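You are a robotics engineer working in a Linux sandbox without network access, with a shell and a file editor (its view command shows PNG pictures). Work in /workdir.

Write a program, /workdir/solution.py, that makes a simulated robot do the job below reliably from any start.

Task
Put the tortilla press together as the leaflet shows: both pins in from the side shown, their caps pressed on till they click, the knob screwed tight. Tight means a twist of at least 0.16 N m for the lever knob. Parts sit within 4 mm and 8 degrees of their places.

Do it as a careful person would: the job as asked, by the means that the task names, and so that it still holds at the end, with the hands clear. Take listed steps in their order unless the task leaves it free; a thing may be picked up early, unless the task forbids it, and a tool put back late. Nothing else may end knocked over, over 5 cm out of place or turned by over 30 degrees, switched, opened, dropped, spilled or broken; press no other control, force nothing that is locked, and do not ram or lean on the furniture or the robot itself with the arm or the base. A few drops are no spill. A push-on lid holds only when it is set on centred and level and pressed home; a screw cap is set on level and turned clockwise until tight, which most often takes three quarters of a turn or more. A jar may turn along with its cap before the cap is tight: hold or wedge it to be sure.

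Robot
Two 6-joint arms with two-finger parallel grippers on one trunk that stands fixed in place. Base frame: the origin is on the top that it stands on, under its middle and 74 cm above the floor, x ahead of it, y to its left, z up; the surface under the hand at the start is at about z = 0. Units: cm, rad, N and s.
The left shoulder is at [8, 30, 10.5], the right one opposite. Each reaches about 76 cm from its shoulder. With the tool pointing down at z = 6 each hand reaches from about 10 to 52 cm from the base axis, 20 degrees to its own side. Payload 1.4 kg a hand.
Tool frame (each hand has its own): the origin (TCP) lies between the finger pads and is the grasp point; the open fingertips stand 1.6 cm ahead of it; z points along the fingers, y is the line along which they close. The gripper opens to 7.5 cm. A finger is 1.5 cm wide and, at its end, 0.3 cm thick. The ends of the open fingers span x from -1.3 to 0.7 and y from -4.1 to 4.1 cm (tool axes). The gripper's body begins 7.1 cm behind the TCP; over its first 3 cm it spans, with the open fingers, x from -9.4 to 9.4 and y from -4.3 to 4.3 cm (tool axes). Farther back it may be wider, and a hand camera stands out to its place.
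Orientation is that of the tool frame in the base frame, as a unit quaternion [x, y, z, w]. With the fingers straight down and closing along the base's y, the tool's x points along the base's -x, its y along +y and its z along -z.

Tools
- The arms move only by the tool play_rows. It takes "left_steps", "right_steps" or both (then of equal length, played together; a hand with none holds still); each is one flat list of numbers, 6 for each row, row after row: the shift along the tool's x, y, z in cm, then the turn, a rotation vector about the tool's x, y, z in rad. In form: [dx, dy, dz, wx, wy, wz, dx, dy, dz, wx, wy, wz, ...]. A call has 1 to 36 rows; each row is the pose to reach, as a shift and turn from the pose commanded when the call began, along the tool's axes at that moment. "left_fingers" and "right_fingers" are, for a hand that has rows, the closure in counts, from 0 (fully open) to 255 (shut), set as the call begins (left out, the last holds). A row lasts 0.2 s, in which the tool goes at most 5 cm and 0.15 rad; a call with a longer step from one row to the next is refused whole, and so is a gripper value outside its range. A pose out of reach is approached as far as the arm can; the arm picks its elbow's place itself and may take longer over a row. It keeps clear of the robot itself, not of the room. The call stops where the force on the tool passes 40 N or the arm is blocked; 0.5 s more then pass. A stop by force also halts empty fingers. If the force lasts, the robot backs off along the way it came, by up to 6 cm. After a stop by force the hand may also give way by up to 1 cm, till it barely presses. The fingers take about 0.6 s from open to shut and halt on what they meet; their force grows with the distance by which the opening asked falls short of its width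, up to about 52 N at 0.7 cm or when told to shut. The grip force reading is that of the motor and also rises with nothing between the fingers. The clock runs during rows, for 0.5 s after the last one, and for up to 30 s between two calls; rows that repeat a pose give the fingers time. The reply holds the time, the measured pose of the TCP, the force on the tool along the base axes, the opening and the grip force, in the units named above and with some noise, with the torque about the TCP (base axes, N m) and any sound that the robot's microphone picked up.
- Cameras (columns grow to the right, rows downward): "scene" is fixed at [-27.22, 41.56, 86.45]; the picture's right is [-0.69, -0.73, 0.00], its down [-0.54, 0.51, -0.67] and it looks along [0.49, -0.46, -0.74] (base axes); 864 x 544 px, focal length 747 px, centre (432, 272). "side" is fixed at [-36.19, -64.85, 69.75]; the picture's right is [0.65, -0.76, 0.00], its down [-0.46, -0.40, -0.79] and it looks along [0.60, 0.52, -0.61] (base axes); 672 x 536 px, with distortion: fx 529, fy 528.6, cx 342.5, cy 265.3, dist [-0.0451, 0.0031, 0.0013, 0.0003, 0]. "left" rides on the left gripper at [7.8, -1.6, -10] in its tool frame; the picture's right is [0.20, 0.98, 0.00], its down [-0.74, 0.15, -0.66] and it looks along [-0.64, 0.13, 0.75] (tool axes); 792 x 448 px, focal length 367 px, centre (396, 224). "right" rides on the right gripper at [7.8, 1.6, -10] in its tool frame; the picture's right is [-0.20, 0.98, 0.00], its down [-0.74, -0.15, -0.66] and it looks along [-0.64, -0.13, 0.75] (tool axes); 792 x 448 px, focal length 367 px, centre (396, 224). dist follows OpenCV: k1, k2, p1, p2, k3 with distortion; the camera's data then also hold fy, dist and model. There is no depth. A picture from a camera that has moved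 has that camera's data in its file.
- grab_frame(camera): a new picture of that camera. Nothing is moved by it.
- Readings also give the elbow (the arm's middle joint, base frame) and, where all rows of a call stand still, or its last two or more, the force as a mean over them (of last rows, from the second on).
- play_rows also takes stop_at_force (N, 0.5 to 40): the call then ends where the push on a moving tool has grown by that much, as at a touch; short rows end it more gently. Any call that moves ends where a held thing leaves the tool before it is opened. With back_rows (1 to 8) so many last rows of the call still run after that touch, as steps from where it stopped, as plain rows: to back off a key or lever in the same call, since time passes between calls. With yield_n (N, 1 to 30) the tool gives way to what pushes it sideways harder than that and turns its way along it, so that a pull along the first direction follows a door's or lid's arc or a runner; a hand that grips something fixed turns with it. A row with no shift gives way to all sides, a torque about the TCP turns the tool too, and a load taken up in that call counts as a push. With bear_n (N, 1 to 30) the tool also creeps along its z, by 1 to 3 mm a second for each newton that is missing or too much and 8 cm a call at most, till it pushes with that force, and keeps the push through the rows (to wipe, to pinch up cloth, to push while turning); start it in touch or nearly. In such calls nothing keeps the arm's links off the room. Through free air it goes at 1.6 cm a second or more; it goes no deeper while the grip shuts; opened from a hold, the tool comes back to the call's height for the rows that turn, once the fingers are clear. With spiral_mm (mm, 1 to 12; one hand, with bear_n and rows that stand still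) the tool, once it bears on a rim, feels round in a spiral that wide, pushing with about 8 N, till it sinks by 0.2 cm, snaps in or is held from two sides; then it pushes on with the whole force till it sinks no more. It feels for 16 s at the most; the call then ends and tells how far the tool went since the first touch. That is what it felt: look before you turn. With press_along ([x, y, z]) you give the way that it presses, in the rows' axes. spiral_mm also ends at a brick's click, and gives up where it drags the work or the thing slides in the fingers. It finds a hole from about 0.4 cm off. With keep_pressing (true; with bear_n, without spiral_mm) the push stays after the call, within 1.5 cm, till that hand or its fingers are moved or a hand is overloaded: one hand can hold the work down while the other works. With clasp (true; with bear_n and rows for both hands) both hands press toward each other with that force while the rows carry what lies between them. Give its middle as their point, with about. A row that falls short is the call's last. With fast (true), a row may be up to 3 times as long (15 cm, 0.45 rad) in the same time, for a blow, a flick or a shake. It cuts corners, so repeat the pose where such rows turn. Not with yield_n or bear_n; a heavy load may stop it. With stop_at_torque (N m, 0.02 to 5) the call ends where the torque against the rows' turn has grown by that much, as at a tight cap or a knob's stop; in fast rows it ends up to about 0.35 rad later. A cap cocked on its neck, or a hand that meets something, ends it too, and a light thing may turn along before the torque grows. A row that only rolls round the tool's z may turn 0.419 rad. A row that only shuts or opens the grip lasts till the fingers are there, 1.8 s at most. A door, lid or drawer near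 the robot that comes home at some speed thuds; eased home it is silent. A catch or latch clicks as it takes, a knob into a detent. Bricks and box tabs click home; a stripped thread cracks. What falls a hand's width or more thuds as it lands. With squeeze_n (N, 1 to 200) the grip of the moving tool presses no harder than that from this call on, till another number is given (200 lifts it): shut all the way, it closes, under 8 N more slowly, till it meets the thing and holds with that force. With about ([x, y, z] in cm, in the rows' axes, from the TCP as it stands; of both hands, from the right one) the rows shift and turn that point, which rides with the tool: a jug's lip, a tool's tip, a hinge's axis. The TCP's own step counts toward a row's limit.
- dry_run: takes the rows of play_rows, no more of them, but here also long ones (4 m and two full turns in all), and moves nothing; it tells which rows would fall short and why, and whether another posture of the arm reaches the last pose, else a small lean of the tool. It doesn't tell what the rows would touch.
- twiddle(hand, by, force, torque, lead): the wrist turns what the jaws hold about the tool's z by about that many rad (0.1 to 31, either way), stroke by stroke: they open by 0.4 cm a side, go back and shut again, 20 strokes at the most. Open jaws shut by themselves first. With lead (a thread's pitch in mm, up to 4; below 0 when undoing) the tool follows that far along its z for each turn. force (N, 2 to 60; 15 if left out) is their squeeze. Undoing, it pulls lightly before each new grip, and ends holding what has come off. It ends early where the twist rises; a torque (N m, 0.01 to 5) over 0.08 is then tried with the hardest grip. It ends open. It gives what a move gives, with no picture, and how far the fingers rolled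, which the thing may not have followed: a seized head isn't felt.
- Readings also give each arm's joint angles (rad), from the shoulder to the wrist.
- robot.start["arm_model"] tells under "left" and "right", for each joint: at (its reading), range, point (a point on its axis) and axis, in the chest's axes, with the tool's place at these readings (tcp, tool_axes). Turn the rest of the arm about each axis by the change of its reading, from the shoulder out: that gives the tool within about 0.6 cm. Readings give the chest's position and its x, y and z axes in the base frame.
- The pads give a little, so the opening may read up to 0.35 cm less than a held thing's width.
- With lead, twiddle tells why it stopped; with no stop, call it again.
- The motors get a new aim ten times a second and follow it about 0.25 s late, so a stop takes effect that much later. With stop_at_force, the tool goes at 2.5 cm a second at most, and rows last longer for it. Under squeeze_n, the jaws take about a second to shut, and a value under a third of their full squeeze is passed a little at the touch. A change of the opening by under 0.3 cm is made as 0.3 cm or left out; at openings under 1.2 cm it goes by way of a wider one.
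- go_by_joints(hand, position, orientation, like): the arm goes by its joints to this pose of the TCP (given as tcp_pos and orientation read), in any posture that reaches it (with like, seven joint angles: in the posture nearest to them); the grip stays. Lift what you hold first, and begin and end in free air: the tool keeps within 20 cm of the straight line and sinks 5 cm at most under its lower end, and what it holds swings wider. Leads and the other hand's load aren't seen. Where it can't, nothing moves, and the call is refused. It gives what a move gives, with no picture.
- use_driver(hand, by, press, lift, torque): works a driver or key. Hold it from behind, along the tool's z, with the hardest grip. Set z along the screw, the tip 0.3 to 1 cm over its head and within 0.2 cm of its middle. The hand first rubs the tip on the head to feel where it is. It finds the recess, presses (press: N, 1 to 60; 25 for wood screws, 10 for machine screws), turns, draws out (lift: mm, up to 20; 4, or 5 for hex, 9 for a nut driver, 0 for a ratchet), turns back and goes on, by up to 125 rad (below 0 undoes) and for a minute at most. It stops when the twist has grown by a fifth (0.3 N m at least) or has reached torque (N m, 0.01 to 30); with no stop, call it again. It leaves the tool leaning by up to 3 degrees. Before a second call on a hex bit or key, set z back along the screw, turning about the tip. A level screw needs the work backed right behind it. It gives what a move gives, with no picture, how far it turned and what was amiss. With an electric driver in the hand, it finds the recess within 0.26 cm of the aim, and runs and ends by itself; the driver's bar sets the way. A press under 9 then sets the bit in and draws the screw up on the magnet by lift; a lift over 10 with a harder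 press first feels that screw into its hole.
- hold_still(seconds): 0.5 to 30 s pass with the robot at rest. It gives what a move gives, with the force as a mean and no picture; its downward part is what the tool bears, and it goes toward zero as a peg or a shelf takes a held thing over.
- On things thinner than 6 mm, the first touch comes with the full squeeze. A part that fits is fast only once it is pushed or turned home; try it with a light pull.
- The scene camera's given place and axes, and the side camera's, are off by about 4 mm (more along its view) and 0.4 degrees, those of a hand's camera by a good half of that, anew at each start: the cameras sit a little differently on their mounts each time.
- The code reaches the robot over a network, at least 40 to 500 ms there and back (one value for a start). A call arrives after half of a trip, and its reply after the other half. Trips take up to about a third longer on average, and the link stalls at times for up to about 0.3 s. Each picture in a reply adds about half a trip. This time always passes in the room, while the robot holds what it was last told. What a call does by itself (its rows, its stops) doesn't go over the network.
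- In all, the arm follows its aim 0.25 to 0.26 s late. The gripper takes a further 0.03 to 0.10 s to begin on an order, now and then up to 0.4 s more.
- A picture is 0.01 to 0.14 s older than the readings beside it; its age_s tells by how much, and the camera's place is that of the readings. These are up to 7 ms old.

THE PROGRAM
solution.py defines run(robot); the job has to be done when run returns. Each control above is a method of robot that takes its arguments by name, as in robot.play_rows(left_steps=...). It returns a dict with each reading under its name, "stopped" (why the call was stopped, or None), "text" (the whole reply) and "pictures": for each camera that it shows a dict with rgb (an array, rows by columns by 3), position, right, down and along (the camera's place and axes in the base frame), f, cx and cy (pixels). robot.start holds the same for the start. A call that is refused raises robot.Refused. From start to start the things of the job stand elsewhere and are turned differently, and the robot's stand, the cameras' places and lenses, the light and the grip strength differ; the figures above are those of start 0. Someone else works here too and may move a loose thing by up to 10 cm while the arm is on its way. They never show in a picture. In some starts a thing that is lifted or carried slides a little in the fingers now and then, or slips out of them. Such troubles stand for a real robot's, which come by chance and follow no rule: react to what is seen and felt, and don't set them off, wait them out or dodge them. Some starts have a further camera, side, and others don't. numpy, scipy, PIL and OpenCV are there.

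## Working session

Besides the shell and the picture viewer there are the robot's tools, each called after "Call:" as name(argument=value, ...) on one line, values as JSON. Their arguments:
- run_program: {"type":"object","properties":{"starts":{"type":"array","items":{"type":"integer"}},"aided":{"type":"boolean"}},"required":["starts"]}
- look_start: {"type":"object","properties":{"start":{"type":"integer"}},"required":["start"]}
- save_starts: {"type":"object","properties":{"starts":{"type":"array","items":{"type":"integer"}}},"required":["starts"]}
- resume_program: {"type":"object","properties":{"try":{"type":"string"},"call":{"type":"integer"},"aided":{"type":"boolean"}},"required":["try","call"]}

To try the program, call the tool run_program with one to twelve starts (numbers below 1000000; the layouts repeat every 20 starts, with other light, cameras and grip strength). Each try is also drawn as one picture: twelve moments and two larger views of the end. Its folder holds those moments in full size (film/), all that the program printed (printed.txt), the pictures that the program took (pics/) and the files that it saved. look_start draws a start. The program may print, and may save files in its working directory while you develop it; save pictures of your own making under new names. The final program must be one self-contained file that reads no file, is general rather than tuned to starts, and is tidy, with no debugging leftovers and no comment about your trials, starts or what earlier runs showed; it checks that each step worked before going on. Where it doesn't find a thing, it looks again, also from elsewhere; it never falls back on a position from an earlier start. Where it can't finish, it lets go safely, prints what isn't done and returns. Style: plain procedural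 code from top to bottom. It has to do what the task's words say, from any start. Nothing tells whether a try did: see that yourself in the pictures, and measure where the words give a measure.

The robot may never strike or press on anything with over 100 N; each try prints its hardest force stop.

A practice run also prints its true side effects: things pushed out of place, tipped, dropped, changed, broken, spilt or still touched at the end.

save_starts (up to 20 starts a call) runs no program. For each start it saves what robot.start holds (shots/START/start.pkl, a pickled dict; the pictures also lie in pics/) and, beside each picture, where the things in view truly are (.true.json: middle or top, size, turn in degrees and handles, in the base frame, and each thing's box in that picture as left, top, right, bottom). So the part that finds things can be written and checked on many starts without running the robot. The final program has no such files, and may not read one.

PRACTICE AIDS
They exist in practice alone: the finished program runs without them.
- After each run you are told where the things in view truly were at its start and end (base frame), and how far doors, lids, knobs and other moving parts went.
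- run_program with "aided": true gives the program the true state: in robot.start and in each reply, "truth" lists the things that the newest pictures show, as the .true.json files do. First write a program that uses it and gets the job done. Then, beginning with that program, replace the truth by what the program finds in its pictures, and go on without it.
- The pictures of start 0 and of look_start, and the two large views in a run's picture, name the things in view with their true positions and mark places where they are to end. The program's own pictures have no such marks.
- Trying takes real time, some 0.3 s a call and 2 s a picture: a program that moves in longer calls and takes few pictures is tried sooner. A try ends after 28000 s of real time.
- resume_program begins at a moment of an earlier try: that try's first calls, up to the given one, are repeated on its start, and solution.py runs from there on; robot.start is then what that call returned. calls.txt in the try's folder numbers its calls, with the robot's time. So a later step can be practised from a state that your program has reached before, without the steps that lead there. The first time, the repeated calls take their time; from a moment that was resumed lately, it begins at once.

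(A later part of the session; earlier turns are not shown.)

```bash
cd /workdir; cat src/a_geometry.py src/b_state.py
```

```text
"""Put the tortilla press together in the leaflet's order: plate, pin, cap, lever, pin, cap, knob.

Every part has a solid model whose edges are fitted to the hand cameras' pictures. One Kalman filter
turns these fits into the parts' places and the errors of the arms' readings. While one hand fits a
part, the other one watches. Lengths are in cm, angles in degrees unless they are joint angles.
"""
import itertools

import cv2
import numpy as np
from numpy.linalg import inv, norm
from scipy.spatial import ConvexHull
from scipy.spatial.transform import Rotation

HANDS = ('left', 'right')
OTHER = {'left': 'right', 'right': 'left'}
SIDE = {'left': 1, 'right': -1}
S = {}  # what is known: the robot, its last reply, the arms, the trays, the things and the filter


# ---------------------------------------------------------------- poses

def unit(v):
    v = np.asarray(v, float)
    return v / np.maximum(norm(v, axis=-1, keepdims=True), 1e-12)


def rotm(w):
    return cv2.Rodrigues(np.array(w, float))[0]


def rotv(R):
    return Rotation.from_matrix(R).as_rotvec()


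def frame(p=(0, 0, 0), R=np.eye(3)):
    T = np.eye(4)
    T[:3, :3], T[:3, 3] = R, p
    return T


def shift(x=0., y=0., z=0.):
    return frame((x, y, z))


def turn(x=0., y=0., z=0.):
    return frame(R=rotm(np.radians([x, y, z])))


def apply(T, p):
    return np.asarray(p, float) @ np.swapaxes(T[..., :3, :3], -1, -2) + (T[:3, 3] if T.ndim == 2 else T[:, None, :3, 3])


def diff(A, B):
    """Shift and rotation vector that lead from pose A to pose B, in the outer axes."""
    return np.concatenate([B[:3, 3] - A[:3, 3], rotv(B[:3, :3] @ A[:3, :3].T)])


def moved(T, d):
    return frame(T[:3, 3] + d[:3], rotm(d[3:]) @ T[:3, :3])


def wrap(angle):
    return (angle + 180) % 360 - 180


def heading(T):
    return np.degrees(np.arctan2(T[1, 0], T[0, 0]))


def level(T):
    return frame(T[:3, 3]) @ turn(z=heading(T))


def angle_between(a, b):
    return np.degrees(np.arccos(np.clip(unit(a) @ unit(b), -1, 1)))


def spread(axes, shifts, turns):
    """Covariance of a pose that is uncertain along and about the given axes."""
    A = np.zeros((6, 6))
    A[:3, :3], A[3:, 3:] = axes * shifts, axes * np.radians(turns)
    return A @ A.T


# ---------------------------------------------------------------- solid models
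# An edge row holds a point, the edge's direction, the two faces' normals and a weight.

EDGE_STEP = 0.2


def hull(corners, weight=1.):
    corners = np.array(corners, float)
    shell = ConvexHull(corners)
    sharp, rows = {}, []
    for face, (triangle, neighbours) in enumerate(zip(shell.simplices, shell.neighbors)):
        for k in range(3):
            n1, n2 = shell.equations[face, :3], shell.equations[neighbours[k], :3]
            if n1 @ n2 < 0.95:
                sharp[tuple(sorted(np.delete(triangle, k)))] = n1, n2
    for (i, j), (n1, n2) in sorted(sharp.items()):
        d = corners[j] - corners[i]
        n = int(norm(d) / EDGE_STEP + 0.5)
        rows += [[*(corners[i] + d * (k + 0.5) / n), *d / norm(d), *n1, *n2, weight] for k in range(n)]
    return dict(planes=np.unique(shell.equations.round(6), axis=0), edges=np.array(rows), sides=[])


def box(xs, ys, zs, weight=1.):
    return hull(list(itertools.product(xs, ys, zs)), weight)


def spokes(axis, n):
    u = unit(np.cross(axis, [0.3, 0.5, 0.81]))
    t = np.linspace(0, 2 * np.pi, n, endpoint=False)[:, None]
    return u * np.cos(t) + np.cross(axis, u) * np.sin(t)


def circle(centre, axis, r, weight):
    d = spokes(axis, max(20, int(2 * np.pi * r / EDGE_STEP)))
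    return np.c_[centre + r * d, np.cross(axis, d), d, np.tile(axis, (len(d), 1)), np.full(len(d), weight)]


def rod(p, q, r, r_end=None, rims=(1, 1), weight=1.):
    """A cylinder or cone from p to q; rims are the weights of its two end circles."""
    p, q, r_end = np.array(p, float), np.array(q, float), r_end or r
    axis, n = unit(q - p), 48 if r > 3 else 16
    d = spokes(axis, n)
    normals = unit(d + axis * (r - r_end) / norm(q - p))
    planes = np.r_[np.c_[normals, -((p + r * np.cos(np.pi / n) * d) * normals).sum(1)],
                   [np.r_[-axis, axis @ p], np.r_[axis, -axis @ q]]]
    edges = np.r_[circle(p, -axis, r, rims[0]), circle(q, axis, r_end, rims[1])]
    return dict(planes=planes, edges=edges[edges[:, 12] > 0], sides=[(p, q, r, r_end, weight)])


def bore(centre, axis, r=0.33, weight=2.):
    return dict(planes=None, edges=circle(np.array(centre, float), np.array(axis, float), r, weight), sides=[])


def model(*solids):
    """Join convex solids, leaving out the edges that are buried or lie flush in a face."""
    full = [s for s in solids if s['planes'] is not None]
    planes = np.concatenate([s['planes'] for s in full])
    first = np.cumsum([0] + [len(s['planes']) for s in full[:-1]])
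    edges = [s['edges'] for s in solids if s['planes'] is None]
    for k, solid in enumerate(full):
        e = solid['edges']
        filled = np.zeros(len(e), int)
        for a, b in ((1, -1), (-1, 1), (1, 1)):
            probes = e[:, :3] + 0.05 * (a * e[:, 6:9] + b * e[:, 9:12])
            depth = np.maximum.reduceat(probes @ planes[:, :3].T + planes[:, 3], first, 1)
            filled += (np.delete(depth, k, 1) < 0).any(1)
        edges.append(e[filled % 2 == 0])
    return dict(planes=planes.astype(np.float32), first=first, sides=[x for s in solids for x in s['sides']],
                edges=np.concatenate(edges)[:, [0, 1, 2, 3, 4, 5, 12]])


# Each part's x runs along it and its z is up. On the base, x leads from the low hinge to the tall one;
# the leaflet has the pins go in along +y.
LOW, TALL = (-10.21, 3.36), (10.455, 6.55)  # x and z of the hinge bores
LUG_IN, LUG_OUT = 1.65, 2.65                # the lugs' faces, from the middle
HEAD, PIN_TIP, CAP_HALF = 0.71, 7.39, 0.93  # from the middle of a pin's head and of a cap
STUD, BOSS_TOP, STUD_TOP = -22.15, 0.84, 1.98
TRAY_HALF, TRAY_FLOOR = np.array([17.5, 14.]), 0.4


def base_model():
    solids = [rod((0, 0, 1.52), (0, 0, 2.29), 8.25, rims=(0.4, 0.6)),
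              box((-11.8, -6), (-LUG_OUT, LUG_OUT), (1.27, 2.09)), box((6, 12), (-LUG_OUT, LUG_OUT), (1.27, 2.09)),
              box((9.345, 11.565), (-LUG_IN, LUG_IN), (2.09, 5.6)),
              box((-11.69, -11.24), (-LUG_IN, LUG_IN), (2.09, 3.51)),
              box((11.41, 11.87), (-LUG_IN, LUG_IN), (2.09, 6.7))]
    for (x, z), s in itertools.product((LOW, TALL), (1, -1)):
        solids += [rod((x, s * LUG_IN, z), (x, s * LUG_OUT, z), 1.25, rims=(1.5, 1.5)),
                   box((x - 1.11, x + 1.11), (s * LUG_IN, s * LUG_OUT), (2.09, z)),
                   bore((x, s * LUG_OUT, z), (0, 1, 0)), bore((x, s * LUG_IN, z), (0, 1, 0))]
    return model(*solids)


def plate_model():
    rib = [(x, y, z) for y in (-0.58, 0.58) for x, z in ((-7.1, 0.58), (7.1, 0.58), (-6.2, 3.3), (6.2, 3.3))]
    return model(rod((0, 0, 0), (0, 0, 0.58), 8.25, rims=(0.2, 0.8)), hull(rib, 0.7),
                 box((-10.2, -7), (-1.57, 1.57), (0.55, 1.22)),
                 rod((-10.2, -1.57, 1.05), (-10.2, 1.57, 1.05), 1., rims=(2, 2), weight=2),
                 *[bore((-10.2, y, 1.05), (0, 1, 0)) for y in (-1.57, 1.57)])


def lever_model():
    return model(box((STUD, 0), (-0.7, 0.7), (-0.79, 0.79), 0.6),
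                 rod((0, -1.56, 0), (0, 1.56, 0), 0.95, rims=(2, 2), weight=2),
                 rod((STUD, 0, -0.92), (STUD, 0, BOSS_TOP), 1.39, rims=(1.5, 1.5), weight=2),
                 rod((STUD, 0, BOSS_TOP), (STUD, 0, STUD_TOP), 0.36, rims=(0.5, 0.5)),
                 *[bore((0, y, 0), (0, 1, 0)) for y in (-1.56, 1.56)])


def pin_model():
    return model(rod((-HEAD, 0, 0), (HEAD, 0, 0), 0.85), rod((HEAD, 0, 0), (PIN_TIP - 0.1, 0, 0), 0.29, rims=(0.3, 0.5)))


def cap_model():
    return model(rod((-CAP_HALF, 0, 0), (CAP_HALF, 0, 0), 0.85), bore((CAP_HALF, 0, 0), (1, 0, 0), 0.29, 0.5))


def knob_model():
    return model(rod((0, 0, 0), (0, 0, 1.25), 1.3, rims=(1, 0)), rod((0, 0, 1.25), (0, 0, 1.73), 1.3, 1.8, rims=(0, 0)),
                 rod((0, 0, 1.73), (0, 0, 3.15), 1.8, rims=(0, 0)), bore((0, 0, 1.73), (0, 0, 1), 1.8, 0.5),
                 rod((0, 0, 3.15), (0, 0, 3.35), 1.8, 1.72, rims=(0, 0)), bore((0, 0, 3.35), (0, 0, 1), 1.72, 0.5),
                 rod((0, 0, 3.35), (0, 0, 3.8), 1.72, 0.6, rims=(0, 0)))


def finger_pieces(gap):
    """Corners of the convex pieces of both fingers, in the tool's axes."""
    layers = [(1.6, -0.5, 0.6, 0, 0.3), (-1.22, -2.6, 0.78, 0, 0.64), (-5.5, -6.2, 0.82, 0.25, 2.36)]
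    return [[(x, s * (gap / 2 + 0.04 + y), z) for z, x0, x1, y0, y1 in layers[k:k + 2] for x in (x0, x1) for y in (y0, y1)]
            for s in (1, -1) for k in (0, 1)]


MODELS = dict(base=base_model(), plate=plate_model(), lever=lever_model(), pin=pin_model(), cap=cap_model(),
              knob=knob_model())
TELLING_END = dict(pin=model(rod((-HEAD, 0, 0), (HEAD, 0, 0), 0.85)),
                   plate=model(rod((-10.2, -1.57, 1.05), (-10.2, 1.57, 1.05), 1.), box((-10.2, -7), (-1.57, 1.57), (0.55, 1.22), 0.3)))
OPEN_FINGERS = model(*[hull(piece) for piece in finger_pieces(7.5)])
THINGS = ('base', 'plate', 'lever', 'pin 1', 'pin 2', 'cap 1', 'cap 2', 'knob')
REST_HEIGHT = dict(base=0, plate=0, lever=0.95, pin=0.87, cap=0.85, knob=0)  # of the origin over what it lies on
WIDTH = dict(base=5.3, plate=1.16, lever=1.4, pin=1.7, cap=1.7, knob=3.6)  # where it is gripped
MIDDLE = dict(base=(0, 0, 2.3), plate=(0, 0, 0.6), lever=(-11, 0, 0), pin=(3, 0, 0), cap=(0, 0, 0), knob=(0, 0, 2))


def kind(name):
    return name.split()[0]


def hidden(shape, eye, points):
    """Which points the shape hides from an eye, or each from its own eye, all in the shape's axes."""
    N = shape['planes']
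    start = eye.astype(np.float32) @ N[:, :3].T + N[:, 3] + np.float32(0.02)
    slope = (points - eye).astype(np.float32) @ N[:, :3].T
    entering = slope < -1e-7
    t = -start / np.where(np.abs(slope) <= 1e-7, np.float32(1e-7), slope)
    enter = np.maximum.reduceat(np.where(entering, t, 0), shape['first'], 1)
    leave = np.minimum.reduceat(np.where(entering, 1, t), shape['first'], 1)
    return (np.maximum(enter, 0) < np.minimum(leave, 1)).any(1)


def distance_to(shape, points):
    """A lower bound on the distance of points from the shape."""
    return np.maximum.reduceat(points @ shape['planes'][:, :3].T + shape['planes'][:, 3], shape['first'], 1).min(1)


def outline(shape, eye):
    """The shape's edges and the contours of its round sides: rows of point, direction and weight."""
    rows = [shape['edges']]
    for p, q, r, r_end, weight in shape['sides']:
        length = norm(q - p)
        axis = (q - p) / length
        along = (eye - p) @ axis
        out = eye - p - along * axis
        c = (r + (r_end - r) * along / length) / norm(out)
        if abs(c) < 1:
            n = max(1, int(length / EDGE_STEP + 0.5))
            out = out / norm(out)
            across = np.sqrt(1 - c * c) * np.cross(axis, out)
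            for d in (c * out + across, c * out - across):
                a, b = p + r * d, q + r_end * d
                side = np.empty((n, 7))
                side[:, :3] = a + (b - a) * (np.arange(n)[:, None] + 0.5) / n
                side[:, 3:6], side[:, 6] = (b - a) / norm(b - a), weight
                rows.append(side)
    return np.concatenate(rows)


# ---------------------------------------------------------------- the arms

JOINTS = [0, 1, 3, 4, 5, 6]  # the third of the seven listed joints is fixed


def tool_reading(reply, hand):
    return frame(reply[hand + '_tcp_pos'], Rotation.from_quat(reply[hand + '_orientation']).as_matrix())


def camera_reading(pic):
    return frame(pic['position'], Rotation.from_matrix(np.c_[pic['right'], pic['down'], pic['along']]).as_matrix())


def chain(hand, q):
    """The tool's pose, and each joint's axis and a point on it, for one or many rows of joint angles."""
    arm = S[hand]
    angles = (np.asarray(q) - arm['at'])[..., None, None]
    turns = np.eye(4) + np.sin(angles) * arm['twist'] + (1 - np.cos(angles)) * (arm['twist'] @ arm['twist'])
    T = np.stack(list(itertools.accumulate(np.moveaxis(turns, -3, 0), np.matmul)), -3)
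    axes, points = [(T[..., :3, :3] @ arm[key][..., None])[..., 0] for key in ('axis', 'point')]
    return T[..., 5, :, :] @ arm['tool'], axes, points + T[..., :3, 3]


def solve_arm(hand, T, q=None):
    """Joint angles for a tool pose, and their least distance from a limit (negative: out of reach)."""
    arm = S[hand]
    if q is None:
        wrist = apply(T, (-4.4, 0, -16.5)) - arm['point'][0]
        q = np.array([np.arctan2(wrist[1], wrist[0]) * arm['axis'][0][2], 0.2, 1.7, 1.1, 1.57, 0.])
        F, axes, _ = chain(hand, q)
        q[5] = diff(F, T)[3:] @ axes[5]
    q = np.array(q, float)
    for _ in range(20):
        F, axes, points = chain(hand, q)
        error = diff(F, T)
        if np.abs(error).max() < 1e-4:
            q[5] = (q[5] + np.pi) % (2 * np.pi) - np.pi
            read = q - joint_errors(hand, q, S['x'])
            return q, min(*(read - arm['range'][:, 0]), *(arm['range'][:, 1] - read), q[2] - 0.7)
        J = np.hstack([np.cross(axes, F[:3, 3] - points), axes])
        step = np.linalg.solve(J @ J.T + 1e-6 * np.eye(6), J @ error)
        q += step / max(1, np.abs(step).max() / 0.4)
    return q, -1.


def gap(hand):
    return S['reply'][hand + '_finger_gap']


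# ---------------------------------------------------------------- the filter
# Per arm: fixed joint offsets, sag of three joints, the camera's mount, and play that changes as the
# joints move. Per thing: a correction to its pose on its parent (the table, a hand or another thing).

ARM_SIGMA = np.r_[np.radians([1.2, 1.5, 1.5, 2.5, 2.5, 3]), [6e-4] * 3, [0.2] * 3, np.radians([0.2] * 3),
                  np.radians([0.15, 0.2, 0.2, 0.3, 0.3, 0.3])]
ARM_SLOT = {'left': 0, 'right': 21}
OFFSETS, SAG, MOUNT, PLAY = np.arange(6), np.arange(6, 9), np.arange(9, 15), np.arange(15, 21)
SLOT = {name: 42 + 6 * k + np.arange(6) for k, name in enumerate(THINGS)}


def begin(robot):
    start = robot.start
    S.clear()
    S.update(robot=robot, reply=start, things={}, lost={}, trays={}, album=[], clicked=False, cameras=list(start['pictures']),
             rng=np.random.default_rng(0), x=np.zeros(42 + 6 * len(THINGS)),
             P=np.diag(np.r_[ARM_SIGMA, ARM_SIGMA, np.zeros(6 * len(THINGS))] ** 2))
    chest = frame(start['chest position'], Rotation.from_matrix(np.array(start['chest axes']).T).as_matrix())
    for hand in HANDS:
        arm, tool = start['arm_model'][hand], tool_reading(start, hand)
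        pic = start['pictures'].get(hand) or robot.grab_frame(camera=hand)['pictures'][hand]
        S[hand] = dict(at=np.array(arm['at'])[JOINTS], range=np.array(arm['range'])[JOINTS],
                       point=apply(chest, arm['point'])[JOINTS], axis=unit(arm['axis'])[JOINTS] @ chest[:3, :3].T,
                       tool=chest @ frame(arm['tcp'], Rotation.from_matrix(np.array(arm['tool_axes']).T).as_matrix()),
                       camera=inv(tool) @ camera_reading(pic), command=tool, q=np.array(arm['at'])[JOINTS], ahead=[])
        S[hand]['twist'] = np.array([frame(np.cross(p, a), np.cross(np.eye(3), a)) - np.diag([0, 0, 0, 1])
                                     for a, p in zip(S[hand]['axis'], S[hand]['point'])])


def joint_errors(hand, q, x):
    """True minus read joint angles."""
    k = ARM_SLOT[hand]
    T, axes, points = chain(hand, q)
    reach = T[:3, 3] - points[1:4]
    errors = x[k + OFFSETS] + x[k + PLAY]
    errors[1:4] += x[k + SAG] * (axes[1:4, 1] * reach[:, 0] - axes[1:4, 0] * reach[:, 1] - [30, 25, 0])
    return errors


def true_joints(hand, x=None):
    return S[hand]['q'] + joint_errors(hand, S[hand]['q'], S['x'] if x is None else x)


def tool_pose(hand, x=None):
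    """Where the tool truly is."""
    return chain(hand, true_joints(hand, x))[0]


def mount(hand, x=None):
    return moved(S[hand]['camera'], (S['x'] if x is None else x)[ARM_SLOT[hand] + MOUNT])


def as_read(hand, q):
    """The pose that is read when the joints truly are at q."""
    return chain(hand, q - joint_errors(hand, q - joint_errors(hand, q, S['x']), S['x']))[0]


def note_joints(hand, reading):
    """Take in a new reading; the play that was learnt fades as the arm moves."""
    arm = S[hand]
    q = solve_arm(hand, reading, np.array(S['reply'][hand + '_joint angles'])[JOINTS])[0]
    change = np.abs(q - arm['q'])
    keep, k = np.exp(-(change + 0.3 * change.max()) / 0.5), ARM_SLOT[hand] + PLAY
    S['x'][k] *= keep
    S['P'][k, :] *= keep[:, None]
    S['P'][:, k] *= keep
    S['P'][k, k] += (1 - keep ** 2) * ARM_SIGMA[PLAY] ** 2
    arm['q'] = q


def parent(name):
    return S['things'][name][0] if name in S['things'] else None


def place(name, x=None):
    """The pose of a thing, a hand or the table."""
    x = S['x'] if x is None else x
    if name == 'table':
        return np.eye(4)
    if name in HANDS:
        return tool_pose(name, x)
    on, pose = S['things'][name]
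    return place(on, x) @ moved(pose, x[SLOT[name]])


def relative(name, to):
    return inv(place(to)) @ place(name)


def believe(name, on, pose, shifts, turns):
    """Start afresh on a thing: its pose on its parent, uncertain along and about its own axes."""
    k = SLOT[name]
    S['things'][name] = on, pose
    S['x'][k], S['P'][k, :], S['P'][:, k] = 0, 0, 0
    doubt(name, shifts, turns)


def doubt(name, shifts, turns):
    """Make a thing's pose less certain; it may have turned about its middle or about the fingers that hold it."""
    T = relative(name, parent(name))
    pivot = (0, 0, 0.7) if parent(name) in HANDS else apply(T, MIDDLE[kind(name)])
    A = np.eye(6)
    A[:3, 3:] = np.cross(np.eye(3), T[:3, 3] - pivot).T
    S['P'][np.ix_(SLOT[name], SLOT[name])] += A @ spread(T[:3, :3], shifts, turns) @ A.T


def predict(pose_of, slots):
    """A pose that depends on the filter's state, its derivative and its covariance."""
    T, J = pose_of(S['x']), np.zeros((6, len(S['x'])))
    for k in slots:
        x = S['x'].copy()
        x[k] += 1e-6
        J[:, k] = diff(T, pose_of(x)) / 1e-6
    return T, J, J @ S['P'] @ J.T + spread(np.eye(3), 0.012, 0.08)


def correct(pose_of, J, cov, fitted, fitted_cov):
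    """Update the filter with a pose that was fitted under the prior cov."""
    K = S['P'] @ J.T @ inv(cov)
    before = pose_of(S['x'])
    step = K @ diff(before, fitted)
    S['x'] += step
    S['x'] += K @ diff(pose_of(S['x']), moved(before, J @ step))
    P = S['P'] - K @ (cov - fitted_cov) @ K.T
    S['P'] = (P + P.T) / 2


def slots_of(name):
    if name == 'table':
        return []
    if name in HANDS:
        return list(ARM_SLOT[name] + np.arange(21))
    return list(SLOT[name]) + slots_of(parent(name))


def held_by(hand):
    return next((name for name in S['things'] if parent(name) == hand), None)


def floor_at(p):
    inside = any((np.abs(apply(inv(T), [p[0], p[1], 0])[:2]) < TRAY_HALF + 0.7).all() for T in S['trays'].values())
    return TRAY_FLOOR if inside else 0.


FINGER_BALLS, HAND_BALLS, SHOULDER_BALLS = np.arange(6), np.arange(17), np.r_[18:25, 33, 34]


def body_balls(hand, q, opening):
    """Balls (x, y, z, radius) that cover the fingers, the hand and the arm, for one or many rows of joint angles."""
    T, _, joints = chain(hand, q)
    finger = (0, 0.15, 1, 0.65), (-0.6, 0.3, -0.6, 1.3), (-1.4, 0.7, -3, 2), (-1, 1.2, -5.6, 2), (-4.4, 1.2, -5.8, 2), (-7.6, 1.2, -6.8, 2)
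    tool = np.array([(x, s * (opening / 2 + y), z, r) for x, y, z, r in finger for s in (1, -1)]
                    + [(8.7, -1.8 * SIDE[hand], -11.2, 2), (4, -SIDE[hand], -12.5, 1.5),
                       (-4.4, 0, -9.5, 4.8), (-4.4, 0, -13.5, 4.2), (-4.4, 0, -17.5, 3.5)])
    e = np.eye(6)
    links = [e[k] + (e[k + 1] - e[k]) * t for k in (1, 2) for t in np.linspace(0.15, 1, 7)]
    centres = np.concatenate([apply(T, tool[:, :3]), np.array([e[4], *links, e[2], e[1], e[0]]) @ joints], -2)
    centres[..., 17, :] += 0.35 * (centres[..., 17, :] - centres[..., 16, :])
    radii = np.r_[tool[:, 3], 4.6, [4.3] * 14, 6, 5, 5]
    return np.concatenate([centres, np.broadcast_to(radii[:, None], centres[..., :1].shape)], -1)
```

```bash
cd /workdir; cat src/c_vision.py
```

```text
# ---------------------------------------------------------------- fitting models to pictures

def project(pic, points):
    return points[..., :2] / np.maximum(points[..., 2:], 0.1) * pic['f'] + [pic['cx'] - 0.5, pic['cy'] - 0.5]


def add_gradients(pic):
    logs = np.log(cv2.GaussianBlur(pic['rgb'].astype(np.float32), (0, 0), 0.8) + 20)
    pic['colour'] = np.dstack([logs.mean(2), 1.2 * (logs[..., 0] - logs[..., 2]), 1.2 * (logs[..., 0] - logs[..., 1])])
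    pic['gx'], pic['gy'] = cv2.Scharr(pic['colour'], -1, 1, 0) / 32, cv2.Scharr(pic['colour'], -1, 0, 1) / 32
    pic['light'] = np.exp(1.5 * pic['colour'][..., 0])
    pic['grain'] = 0.012 + 2 * float(np.median(norm(pic['gx'][::3, ::3], axis=2)))
    return pic


def mask_robot(pic):
    """Mark the pixels that show the robot itself."""
    mask, view = np.zeros(pic['rgb'].shape[:2], np.uint8), inv(pic['pose'])
    for hand in HANDS:
        own = hand == pic['camera']
        opening = max(gap(hand), WIDTH[kind(held_by(hand))] - 0.1 if held_by(hand) else 0)
        rack = list(itertools.product((-5, 0.9), (-opening / 2 - 2.5, max(opening / 2 + 2.5, 3.8)), (-5.7, -8)))
        for piece in finger_pieces(opening) + [rack]:
            corners = apply(view @ tool_pose(hand), piece)
            if corners[:, 2].min() > 1:
                rim = cv2.convexHull(project(pic, corners).round().astype(np.int32))
                cv2.fillConvexPoly(mask, rim, 1)
                cv2.polylines(mask, [rim], True, 1, 5 if own else 9)
        if not own:
            for *centre, r in body_balls(hand, true_joints(hand), opening)[6:]:
                c = apply(view, centre)
                if c[2] > 1.5 * r:
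                    cv2.circle(mask, project(pic, c).round().astype(int).tolist(), int(r * pic['f'] / c[2]), 1, -1)
    pic['mask'] = mask
    pic.pop('maps', None)


def prepare(camera, raw):
    pic = dict(camera=camera, rgb=np.asarray(raw['rgb']), f=raw['f'], cx=raw['cx'], cy=raw['cy'], pose=camera_reading(raw))
    if raw.get('dist') is not None:
        lenses = [np.array([[raw['f'], 0, raw['cx'] - 0.5], [0, fy, raw['cy'] - 0.5], [0, 0, 1]])
                  for fy in (raw.get('fy', raw['f']), raw['f'])]
        pic['rgb'] = cv2.undistort(pic['rgb'], lenses[0], np.array(raw['dist'], float), None, lenses[1])
    if camera in HANDS:
        note_joints(camera, pic['pose'] @ inv(S[camera]['camera']))
        pic['pose'] = tool_pose(camera) @ mount(camera)
    mask_robot(pic)
    return add_gradients(pic)


def snap(camera):
    pic = prepare(camera, S['robot'].grab_frame(camera=camera)['pictures'][camera])
    S['album'] = S['album'][-11:] + [pic]
    return pic


def edge_strength(gx, gy, nx, ny, grain):
    """How much the colours change across a direction rather than along it, from 0 to 1, and the raw change."""
    across, along = gx * nx + gy * ny, gy * nx - gx * ny
    across, along = [np.sqrt(np.einsum('...k,...k', g, g)) for g in (across, along)]
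    return np.maximum(across - along, 0) / (across + grain), across


PAD = 100


def edge_maps(pic):
    """Blurred edge strength for eight directions, at half size and padded."""
    if 'maps' not in pic:
        layers = []
        for a in np.arange(8, dtype=np.float32) * np.float32(np.pi / 8):
            s = edge_strength(pic['gx'], pic['gy'], np.cos(a), np.sin(a), pic['grain'])[0]
            s[pic['mask'] > 0] = 0
            s = cv2.GaussianBlur(cv2.dilate(s, np.ones((3, 3))), (0, 0), 1.5)[::2, ::2]
            s = s - 0.5 * cv2.blur(s, (15, 15))
            s[pic['mask'][::2, ::2] > 0] = 0.12
            layers.append(s)
        pic['maps'] = np.pad(np.array(layers), ((0, 0), (PAD, PAD), (PAD, PAD)), constant_values=0.12)
    return pic['maps']


def slide_template(maps, uv, normals, weights, reach):
    """The mean edge strength under a template for every shift of up to reach map cells."""
    layers = np.round(np.arctan2(normals[:, 1], normals[:, 0]) * 8 / np.pi).astype(int) % 8
    n = 2 * reach + 1
    corners = np.clip(np.round(uv / 2).astype(int) + PAD - reach, 0, [maps.shape[2] - n, maps.shape[1] - n])
    total = np.zeros((n, n), np.float32)
    for layer, (i, j), w in zip(layers.tolist(), corners.tolist(), (weights / weights.sum()).tolist()):
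        total += w * maps[layer, j:j + n, i:i + n]
    return total


def edges_in_view(pic, shape, T, others=()):
    """The edge rows of a shape at pose T (camera axes) that nothing hides."""
    eye = inv(T)[:3, 3]
    edges = outline(shape, eye)
    points = apply(T, edges[:, :3])
    uv = project(pic, points).round().astype(int)
    height, width = pic['mask'].shape
    ok = (points[:, 2] > 1) & (uv > 3).all(1) & (uv < [width - 4, height - 4]).all(1)
    ok[ok] = pic['mask'][uv[ok, 1], uv[ok, 0]] == 0
    ok[ok] = ~hidden(shape, eye, edges[ok, :3])
    for other, back in others:
        ok[ok] = ~hidden(other, back[:3, 3], apply(back, points[ok]))
    return edges[ok]


def draw_edges(pic, edges, T):
    """Edge points in camera axes and in the picture, with their normals there and their weights."""
    points = apply(T, edges[:, :3])
    uv = project(pic, points)
    along = project(pic, points + 0.01 * edges[:, 3:6] @ T[:3, :3].T) - uv
    weights = edges[:, 6] * np.clip(norm(along, axis=1) * 100 * points[:, 2] / pic['f'], 1e-3, 1)
    return points, uv, unit(along[:, ::-1] * [-1, 1]), weights


def pixel_rates(pic, points, normals, centre):
    """How far edge points move along their normals for a shift of their shape and a turn about centre."""
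    g = np.column_stack([normals, -(normals * points[:, :2]).sum(1) / points[:, 2]]) * pic['f'] / points[:, 2:]
    return np.hstack([g, np.cross(points - centre, g)])


def edge_peaks(pic, uv, normals, reach):
    """Offsets and strengths of the picture's edges along each point's normal."""
    d = np.arange(-reach, reach + 0.1, 0.5)
    nx, ny = normals[:, :1].astype(np.float32), normals[:, 1:].astype(np.float32)
    x, y = (uv[:, :1] + nx * d).astype(np.float32), (uv[:, 1:] + ny * d).astype(np.float32)
    gx, gy = [sum(cv2.remap(pic[g], x + k * ny, y - k * nx, cv2.INTER_CUBIC) for k in (-1.5, 0, 1.5)) / 3 for g in ('gx', 'gy')]
    strength, raw = edge_strength(gx, gy, nx[..., None], ny[..., None], pic['grain'])
    strength *= cv2.remap(pic['mask'], x, y, cv2.INTER_NEAREST) == 0
    raw *= cv2.remap(pic['light'], x, y, cv2.INTER_CUBIC)
    a, b, c = raw[:, :-2], raw[:, 1:-1], raw[:, 2:]
    peak = (b > a) & (b >= c)
    return d[1:-1] + peak * 0.25 * (a - c) / np.minimum(a - 2 * b + c, -1e-9), strength[:, 1:-1] * peak


def refine(pic, shape, T, prior, info, others, widths):
    """Pull a pose onto the picture's edges. Gives the pose, how well it matches, and its information."""
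    score, H = 0., info
    for width in widths:
        edges = edges_in_view(pic, shape, T, others)
        if len(edges) < 12:
            return T, 0., info
        _, uv, normals, weights = draw_edges(pic, edges, T)
        offsets, strengths = edge_peaks(pic, uv, normals, int(2.5 * width + 1))
        rows = np.arange(len(uv))
        for _ in range(5):
            points = apply(T, edges[:, :3])
            misses = offsets - ((project(pic, points) - uv) * normals).sum(1)[:, None]
            votes = strengths * np.exp(-0.5 * (misses / width) ** 2)
            best = votes.argmax(1)
            A, w = pixel_rates(pic, points, normals, T[:3, 3]), weights * votes[rows, best] / width ** 2
            H = A.T @ (A * w[:, None]) + info
            T = moved(T, np.linalg.solve(H, A.T @ (w * misses[rows, best]) + info @ diff(T, prior)))
            score = (weights * votes[rows, best]).sum() / (weights.sum() + 3)
    return T, score, H


def locate(pic, shape, prior, cov, others=(), tries=40):
    """The best fit of a shape near a prior pose: rough guesses are slid over the picture, the best refined."""
    rng, info = np.random.default_rng(0), inv(cov)
    edges = edges_in_view(pic, shape, prior, others)
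    if len(edges) < 12:
        return prior, 0., info
    edges = edges[rng.permutation(len(edges))[:160]]
    points, uv, normals, weights = draw_edges(pic, edges, prior)
    middle = np.average(points, 0, weights)
    G = pixel_rates(pic, np.array([middle, middle]), np.eye(2), prior[:3, 3])
    pixel_cov = G @ cov @ G.T
    K = cov @ G.T @ inv(pixel_cov)
    A = pixel_rates(pic, points, normals, prior[:3, 3])
    guesses = [(np.inf, prior)]
    if np.sqrt(((A @ cov) * A).sum(1).max()) > 2.5:
        reach = int(min(PAD - 1, 2 + 1.5 * np.sqrt(pixel_cov.diagonal().max())))
        shifts = 2 * np.dstack(np.meshgrid(*[np.arange(-reach, reach + 1)] * 2))
        cost = 0.003 * ((shifts @ inv(pixel_cov)) * shifts).sum(2)
        for k, d in enumerate(rng.standard_normal((tries, 6)) @ np.linalg.cholesky(cov).T):
            d = (d - K @ G @ d) * (k > 0)
            _, uv, normals, weights = draw_edges(pic, edges, moved(prior, d))
            scores = slide_template(edge_maps(pic), uv, normals, weights, reach) - cost
            best = np.unravel_index(scores.argmax(), scores.shape)
            goal = np.average(uv, 0, weights) + shifts[best]
            for _ in range(3):
                d = d + K @ (goal - np.average(project(pic, apply(moved(prior, d), edges[:, :3])), 0, weights))
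            guesses.append((scores[best], moved(prior, d)))
        guesses.sort(key=lambda guess: -guess[0])

    def merit(fit):
        return fit[1] - 0.003 * diff(prior, fit[0]) @ info @ diff(prior, fit[0])

    best = max((refine(pic, shape, T, prior, info, others, (3.5, 2.2, 1.5)) for _, T in guesses[:6]), key=merit)
    return refine(pic, shape, best[0], prior, info, others, (1.5, 1.5))


def in_the_way(pic, name=None):
    """The known things but one, each with the camera's pose in its axes."""
    return [(MODELS[kind(other)], inv(place(other)) @ pic['pose']) for other in S['things'] if other != name]


GOOD_FIT = dict(base=0.42, plate=0.42, lever=0.42, pin=0.36, cap=0.4, knob=0.36)


def match(pic, name, new=False):
    """Fit a thing in a picture near where it is believed to be: a score (0: not there) and the filter's update."""
    hand = pic['camera'] if pic['camera'] in HANDS else None

    def pose_of(x):
        return inv(tool_pose(hand, x) @ mount(hand, x) if hand else pic['pose']) @ place(name, x)

    prior, J, cov = predict(pose_of, set(slots_of(hand or 'table') + slots_of(name)))
    if hand:
        pic['pose'] = tool_pose(hand) @ mount(hand)
    else:
        cov = cov + spread(np.eye(3), 0.7, 0.4)
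    loose = np.degrees(np.sqrt(np.trace(cov[3:, 3:]))) > 3
    T, score, H = locate(pic, MODELS[kind(name)], prior, cov, in_the_way(pic, name), 100 if loose else 25)
    surprise = diff(prior, T) @ inv(cov) @ diff(prior, T)
    if parent(name) == 'table':
        score = min(score, likeness(pic, kind(name), T, new))
    seen = score > GOOD_FIT[kind(name)] and surprise < 45
    trace('match', pic, name, prior, T, score, surprise, seen)
    return score * seen, (pose_of, J, cov, T, inv(H))


def observe(pic, name):
    """Learn from a picture where a thing is, allowing that it may have been pushed or have slid. False if it isn't seen."""
    score, update = match(pic, name)
    before = S['P'].copy()
    doubt(name, *(((0.4, 0.08, 0.4), (1.5, 8, 0.5)) if parent(name) in HANDS else ((0.8, 0.8, 0.05), (0.5, 0.5, 6))))
    loose_score, loose_update = match(pic, name)
    if loose_score > score + 0.05:
        score, update = loose_score, loose_update
    else:
        S['P'] = before
    if score:
        correct(*update)
    trace('observe', pic, name, score, update is loose_update)
    return score > 0


def observe_fingers(pic):
    """Learn how the camera sits on its mount from the wide open fingers."""
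    hand = pic['camera']

    def pose_of(x):
        return inv(mount(hand, x))

    bare = dict(pic, mask=np.zeros_like(pic['mask']))
    bare.pop('maps', None)
    bare['mask'][int(pic['cy'] + 0.38 * pic['f']):] = 1
    prior, J, cov = predict(pose_of, ARM_SLOT[hand] + MOUNT)
    cov = cov + spread(prior[:3, :3], (0.03, 0.01, 0.06), 0.15)
    T, score, H = locate(bare, OPEN_FINGERS, prior, cov, tries=20)
    if score > 0.4:
        correct(pose_of, J, cov, T, inv(H))
        pic['pose'] = tool_pose(hand) @ mount(hand)
        mask_robot(pic)
    trace('fingers', hand, score, S['x'][ARM_SLOT[hand] + MOUNT])


# ---------------------------------------------------------------- finding things

def colours_at(pic, T, points):
    """Brightness, red over blue and red over green (logarithms) at those of a thing's points that are in view."""
    uv = project(pic, apply(T, points)).round().astype(int)
    uv = uv[(uv >= 0).all(1) & (uv < pic['mask'].shape[::-1]).all(1)]
    uv = uv[pic['mask'][uv[:, 1], uv[:, 0]] == 0]
    return pic['colour'][uv[:, 1], uv[:, 0]]


def is_red(colours):
    return (colours[..., 2] > 0.6) & (colours[..., 2] > 0.72 * colours[..., 1])


def share_in_view(pic, shape, T):
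    eye = inv(T)[:3, 3]
    return len(edges_in_view(pic, shape, T)) / max(1, (~hidden(shape, eye, outline(shape, eye)[:, :3])).sum())


def likeness(pic, what, T, new=True):
    """A bound on a fit's score: a cap is red, the knob brown and a pin grey; a pin has a head, the plate a knuckle."""
    cloud = np.array(list(itertools.product((-0.5, 0, 0.5), repeat=3))) * dict(knob=2, pin=(5, 0.2, 0.2)).get(what, 1)
    colours = colours_at(pic, T, cloud + MIDDLE[what])
    warmth = colours[:, 1]
    right = dict(cap=is_red(colours), knob=(warmth > 0.4) & ~is_red(colours), pin=np.abs(warmth - 0.25) < 0.5).get(what)
    if right is not None and right.sum() <= 0.55 * len(right):
        return 0.
    if what in TELLING_END:
        share = share_in_view(pic, TELLING_END[what], T)
        if new or share > 0.6:
            score = refine(pic, TELLING_END[what], T, T, 1e9 * np.eye(6), (), (1.5,))[1]
            return score * min(1, 0.3 + share) + dict(pin=0.05, plate=0.2)[what]
    return 1.


def top_view(pic, corner, size, z, scale):
    """The picture laid onto the level z: its columns run along x and its rows along y, scale to the cm."""
    x, y = np.meshgrid(*[corner[k] + np.arange(int(size[k] * scale)) / scale for k in (0, 1)])
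    points = apply(inv(pic['pose']), np.dstack([x, y, np.full_like(x, z)]))
    uv = project(pic, points).astype(np.float32)
    blur = np.clip(0.4 * pic['f'] / np.median(norm(points, axis=2)) / scale, 0.3, 3)
    rgb = cv2.remap(cv2.GaussianBlur(pic['rgb'], (0, 0), blur), uv, None, cv2.INTER_LINEAR, borderMode=cv2.BORDER_REPLICATE)
    mask = cv2.remap(pic['mask'], uv, None, cv2.INTER_NEAREST, borderValue=1)
    mask[points[..., 2] < 1] = 1
    return add_gradients(dict(rgb=rgb, mask=mask))


def find_trays(pics):
    """The two dark blue trays: rectangles that are blue inside and have wood round them."""
    corner, size, scale, evidence, views = np.array([0., -75.]), (70, 150), 2, 0, 0.2
    for pic in pics:
        top = top_view(pic, corner, size, 1.2, scale)
        warmth = top['colour'][..., 1]
        views = views + (top['mask'] == 0)
        evidence = evidence + (top['mask'] == 0) * (np.clip(-warmth / 0.2, 0, 1) - np.clip((warmth - 0.45) / 0.2, 0, 1))
    x, y = np.meshgrid(*[np.arange(-25 * scale, 25 * scale + 1) / scale] * 2)
    headings, scores = np.arange(-21, 21.1, 1.5), []
    for a in headings:
        out = (np.abs(apply(turn(z=-a), np.dstack([x, y, 0 * x]))[..., :2]) - TRAY_HALF).max(2)
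        kernel = np.select([out < -2, out < 0, out < 2], [0.2, 1, -0.7], 0)
        scores.append(cv2.filter2D((evidence / views).astype(np.float32), -1, kernel / np.abs(kernel).sum()))
    scores, found = np.array(scores), []
    for _ in HANDS:
        k, j, i = np.unravel_index(scores.argmax(), scores.shape)
        if scores[k, j, i] < 0.125:
            return False
        found.append(shift(*(corner + np.array([i, j]) / scale)) @ turn(z=headings[k]))
        scores[:, max(0, j - 40 * scale):j + 40 * scale] = -1
    S['trays'] = dict(zip(HANDS, sorted(found, key=lambda T: -T[1, 3])))
    return True


SEARCH = dict(base=(5, 6), plate=(5, 6), lever=(5, 4), pin=(12, 6), cap=(16, 15), knob=(10, 360))  # scale, heading step


def lying(what, x, y, a):
    """The pose of a thing that lies with its middle over x, y."""
    return shift(x, y, floor_at((x, y)) * (what != 'base') + REST_HEIGHT[what]) @ turn(z=a) @ shift(-MIDDLE[what][0])


def sweep(pic, what, centre, half):
    """Rough places of a lying thing within half of centre: its outline is slid over a top view at every heading."""
    (scale, step), shape, eye = SEARCH[what], MODELS[what], pic['pose'][:3, 3]
    cells = np.ceil(np.array(half) / (0.25 * eye[2] + 2)).astype(int)
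    cell = np.array(half) / cells
    rim = norm(shape['edges'][:, :3] - MIDDLE[what], axis=1).max() + 1.5
    corner, z = np.array(centre[:2]) - half - rim, apply(lying(what, *centre[:2], 0), MIDDLE[what])[2]
    top = top_view(pic, corner, 2 * (np.array(half) + rim), z, scale)
    maps, reach, found = edge_maps(top), int(cell.max() * scale / 2) + 1, []
    for index in np.ndindex(*cells):
        middle = corner + rim + (2 * np.array(index) + 1) * cell
        (i0, j0), (i1, j1) = ((middle + np.outer((-1, 1), cell) - corner) * scale).astype(int)
        if top['mask'][j0:j1 + 1, i0:i1 + 1].all():
            continue
        for a in range(0, 360, step):
            T = lying(what, *middle, a)
            local_eye = apply(inv(T), eye)
            edges = outline(shape, local_eye)
            edges = edges[::len(edges) // 300 + 1]
            edges = edges[~hidden(shape, local_eye, edges[:, :3])]
            rays = apply(T, np.array([edges[:, :3], edges[:, :3] + 0.01 * edges[:, 3:6]])) - eye
            uv, ahead = (eye[:2] + rays[..., :2] * (z - eye[2]) / rays[..., 2:] - corner) * scale
            weights = edges[:, 6] * np.clip(norm(ahead - uv, axis=1) * 100 / scale, 1e-3, 1)
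            scores = slide_template(maps, uv, (ahead - uv)[:, ::-1] * [-1, 1], weights, reach)
            for _ in range(2):
                j, i = np.unravel_index(scores.argmax(), scores.shape)
                found.append((scores[j, i], *(middle + (np.array([i, j]) - reach) * 2 / scale), a))
                cv2.circle(scores, (int(i), int(j)), scale, -1, -1)
    distinct = []
    for _, x, y, a in sorted(found, reverse=True):
        if len(distinct) < 8 and all(np.hypot(x - u, y - v) > 1.5 or abs(wrap(a - b)) > 25 for u, v, b in distinct):
            distinct.append((x, y, a))
    return distinct


def red_spots(pic, centre, half):
    """The middles of red patches of a cap's size."""
    corner, scale = np.array(centre[:2]) - half, 6
    top = top_view(pic, corner, 2 * np.array(half), 1.2, scale)
    red = (is_red(top['colour']) & (top['mask'] == 0)).astype(np.uint8)
    _, _, stats, middles = cv2.connectedComponentsWithStats(cv2.morphologyEx(red, cv2.MORPH_CLOSE, np.ones((3, 3))))
    return [corner + m / scale for m, area in zip(middles[1:], stats[1:, cv2.CC_STAT_AREA] / scale ** 2) if 1 < area < 9]


def search(pic, what, centre, half):
    """Fits (score, pose) of a lying thing within half of centre, the best first."""
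    if what == 'cap':
        rough = [guess for spot in red_spots(pic, centre, half)[:6] for guess in sweep(pic, what, spot, (0.6, 0.6))[:4]]
    else:
        rough = sweep(pic, what, centre, half)
    view, shape, fits = inv(pic['pose']), MODELS[what], []
    height, tilt = (0.7, 3) if pic['camera'] in HANDS else (0.2, 0.5)
    for x, y, a in rough:
        prior = view @ lying(what, x, y, a)
        info = inv(spread(prior[:3, :3], (1, 1, height), (tilt, tilt, 8)))
        T, score, _ = refine(pic, shape, prior, prior, info, (), (5, 3.5, 2.2, 1.5) if pic['camera'] in HANDS else (2.2, 1.5, 1))
        score = min(score * min(1, 0.4 + share_in_view(pic, shape, T)), likeness(pic, what, T))
        if score > 0.2:
            ray = pic['pose'][:3, :3] @ apply(T, MIDDLE[what])
            z = apply(lying(what, x, y, a), MIDDLE[what])[2]
            x, y, _ = pic['pose'][:3, 3] + ray * (z - pic['pose'][2, 3]) / ray[2]
            fits.append((score, lying(what, x, y, heading(pic['pose'] @ T))))
    return sorted(fits, key=lambda fit: -fit[0])
```

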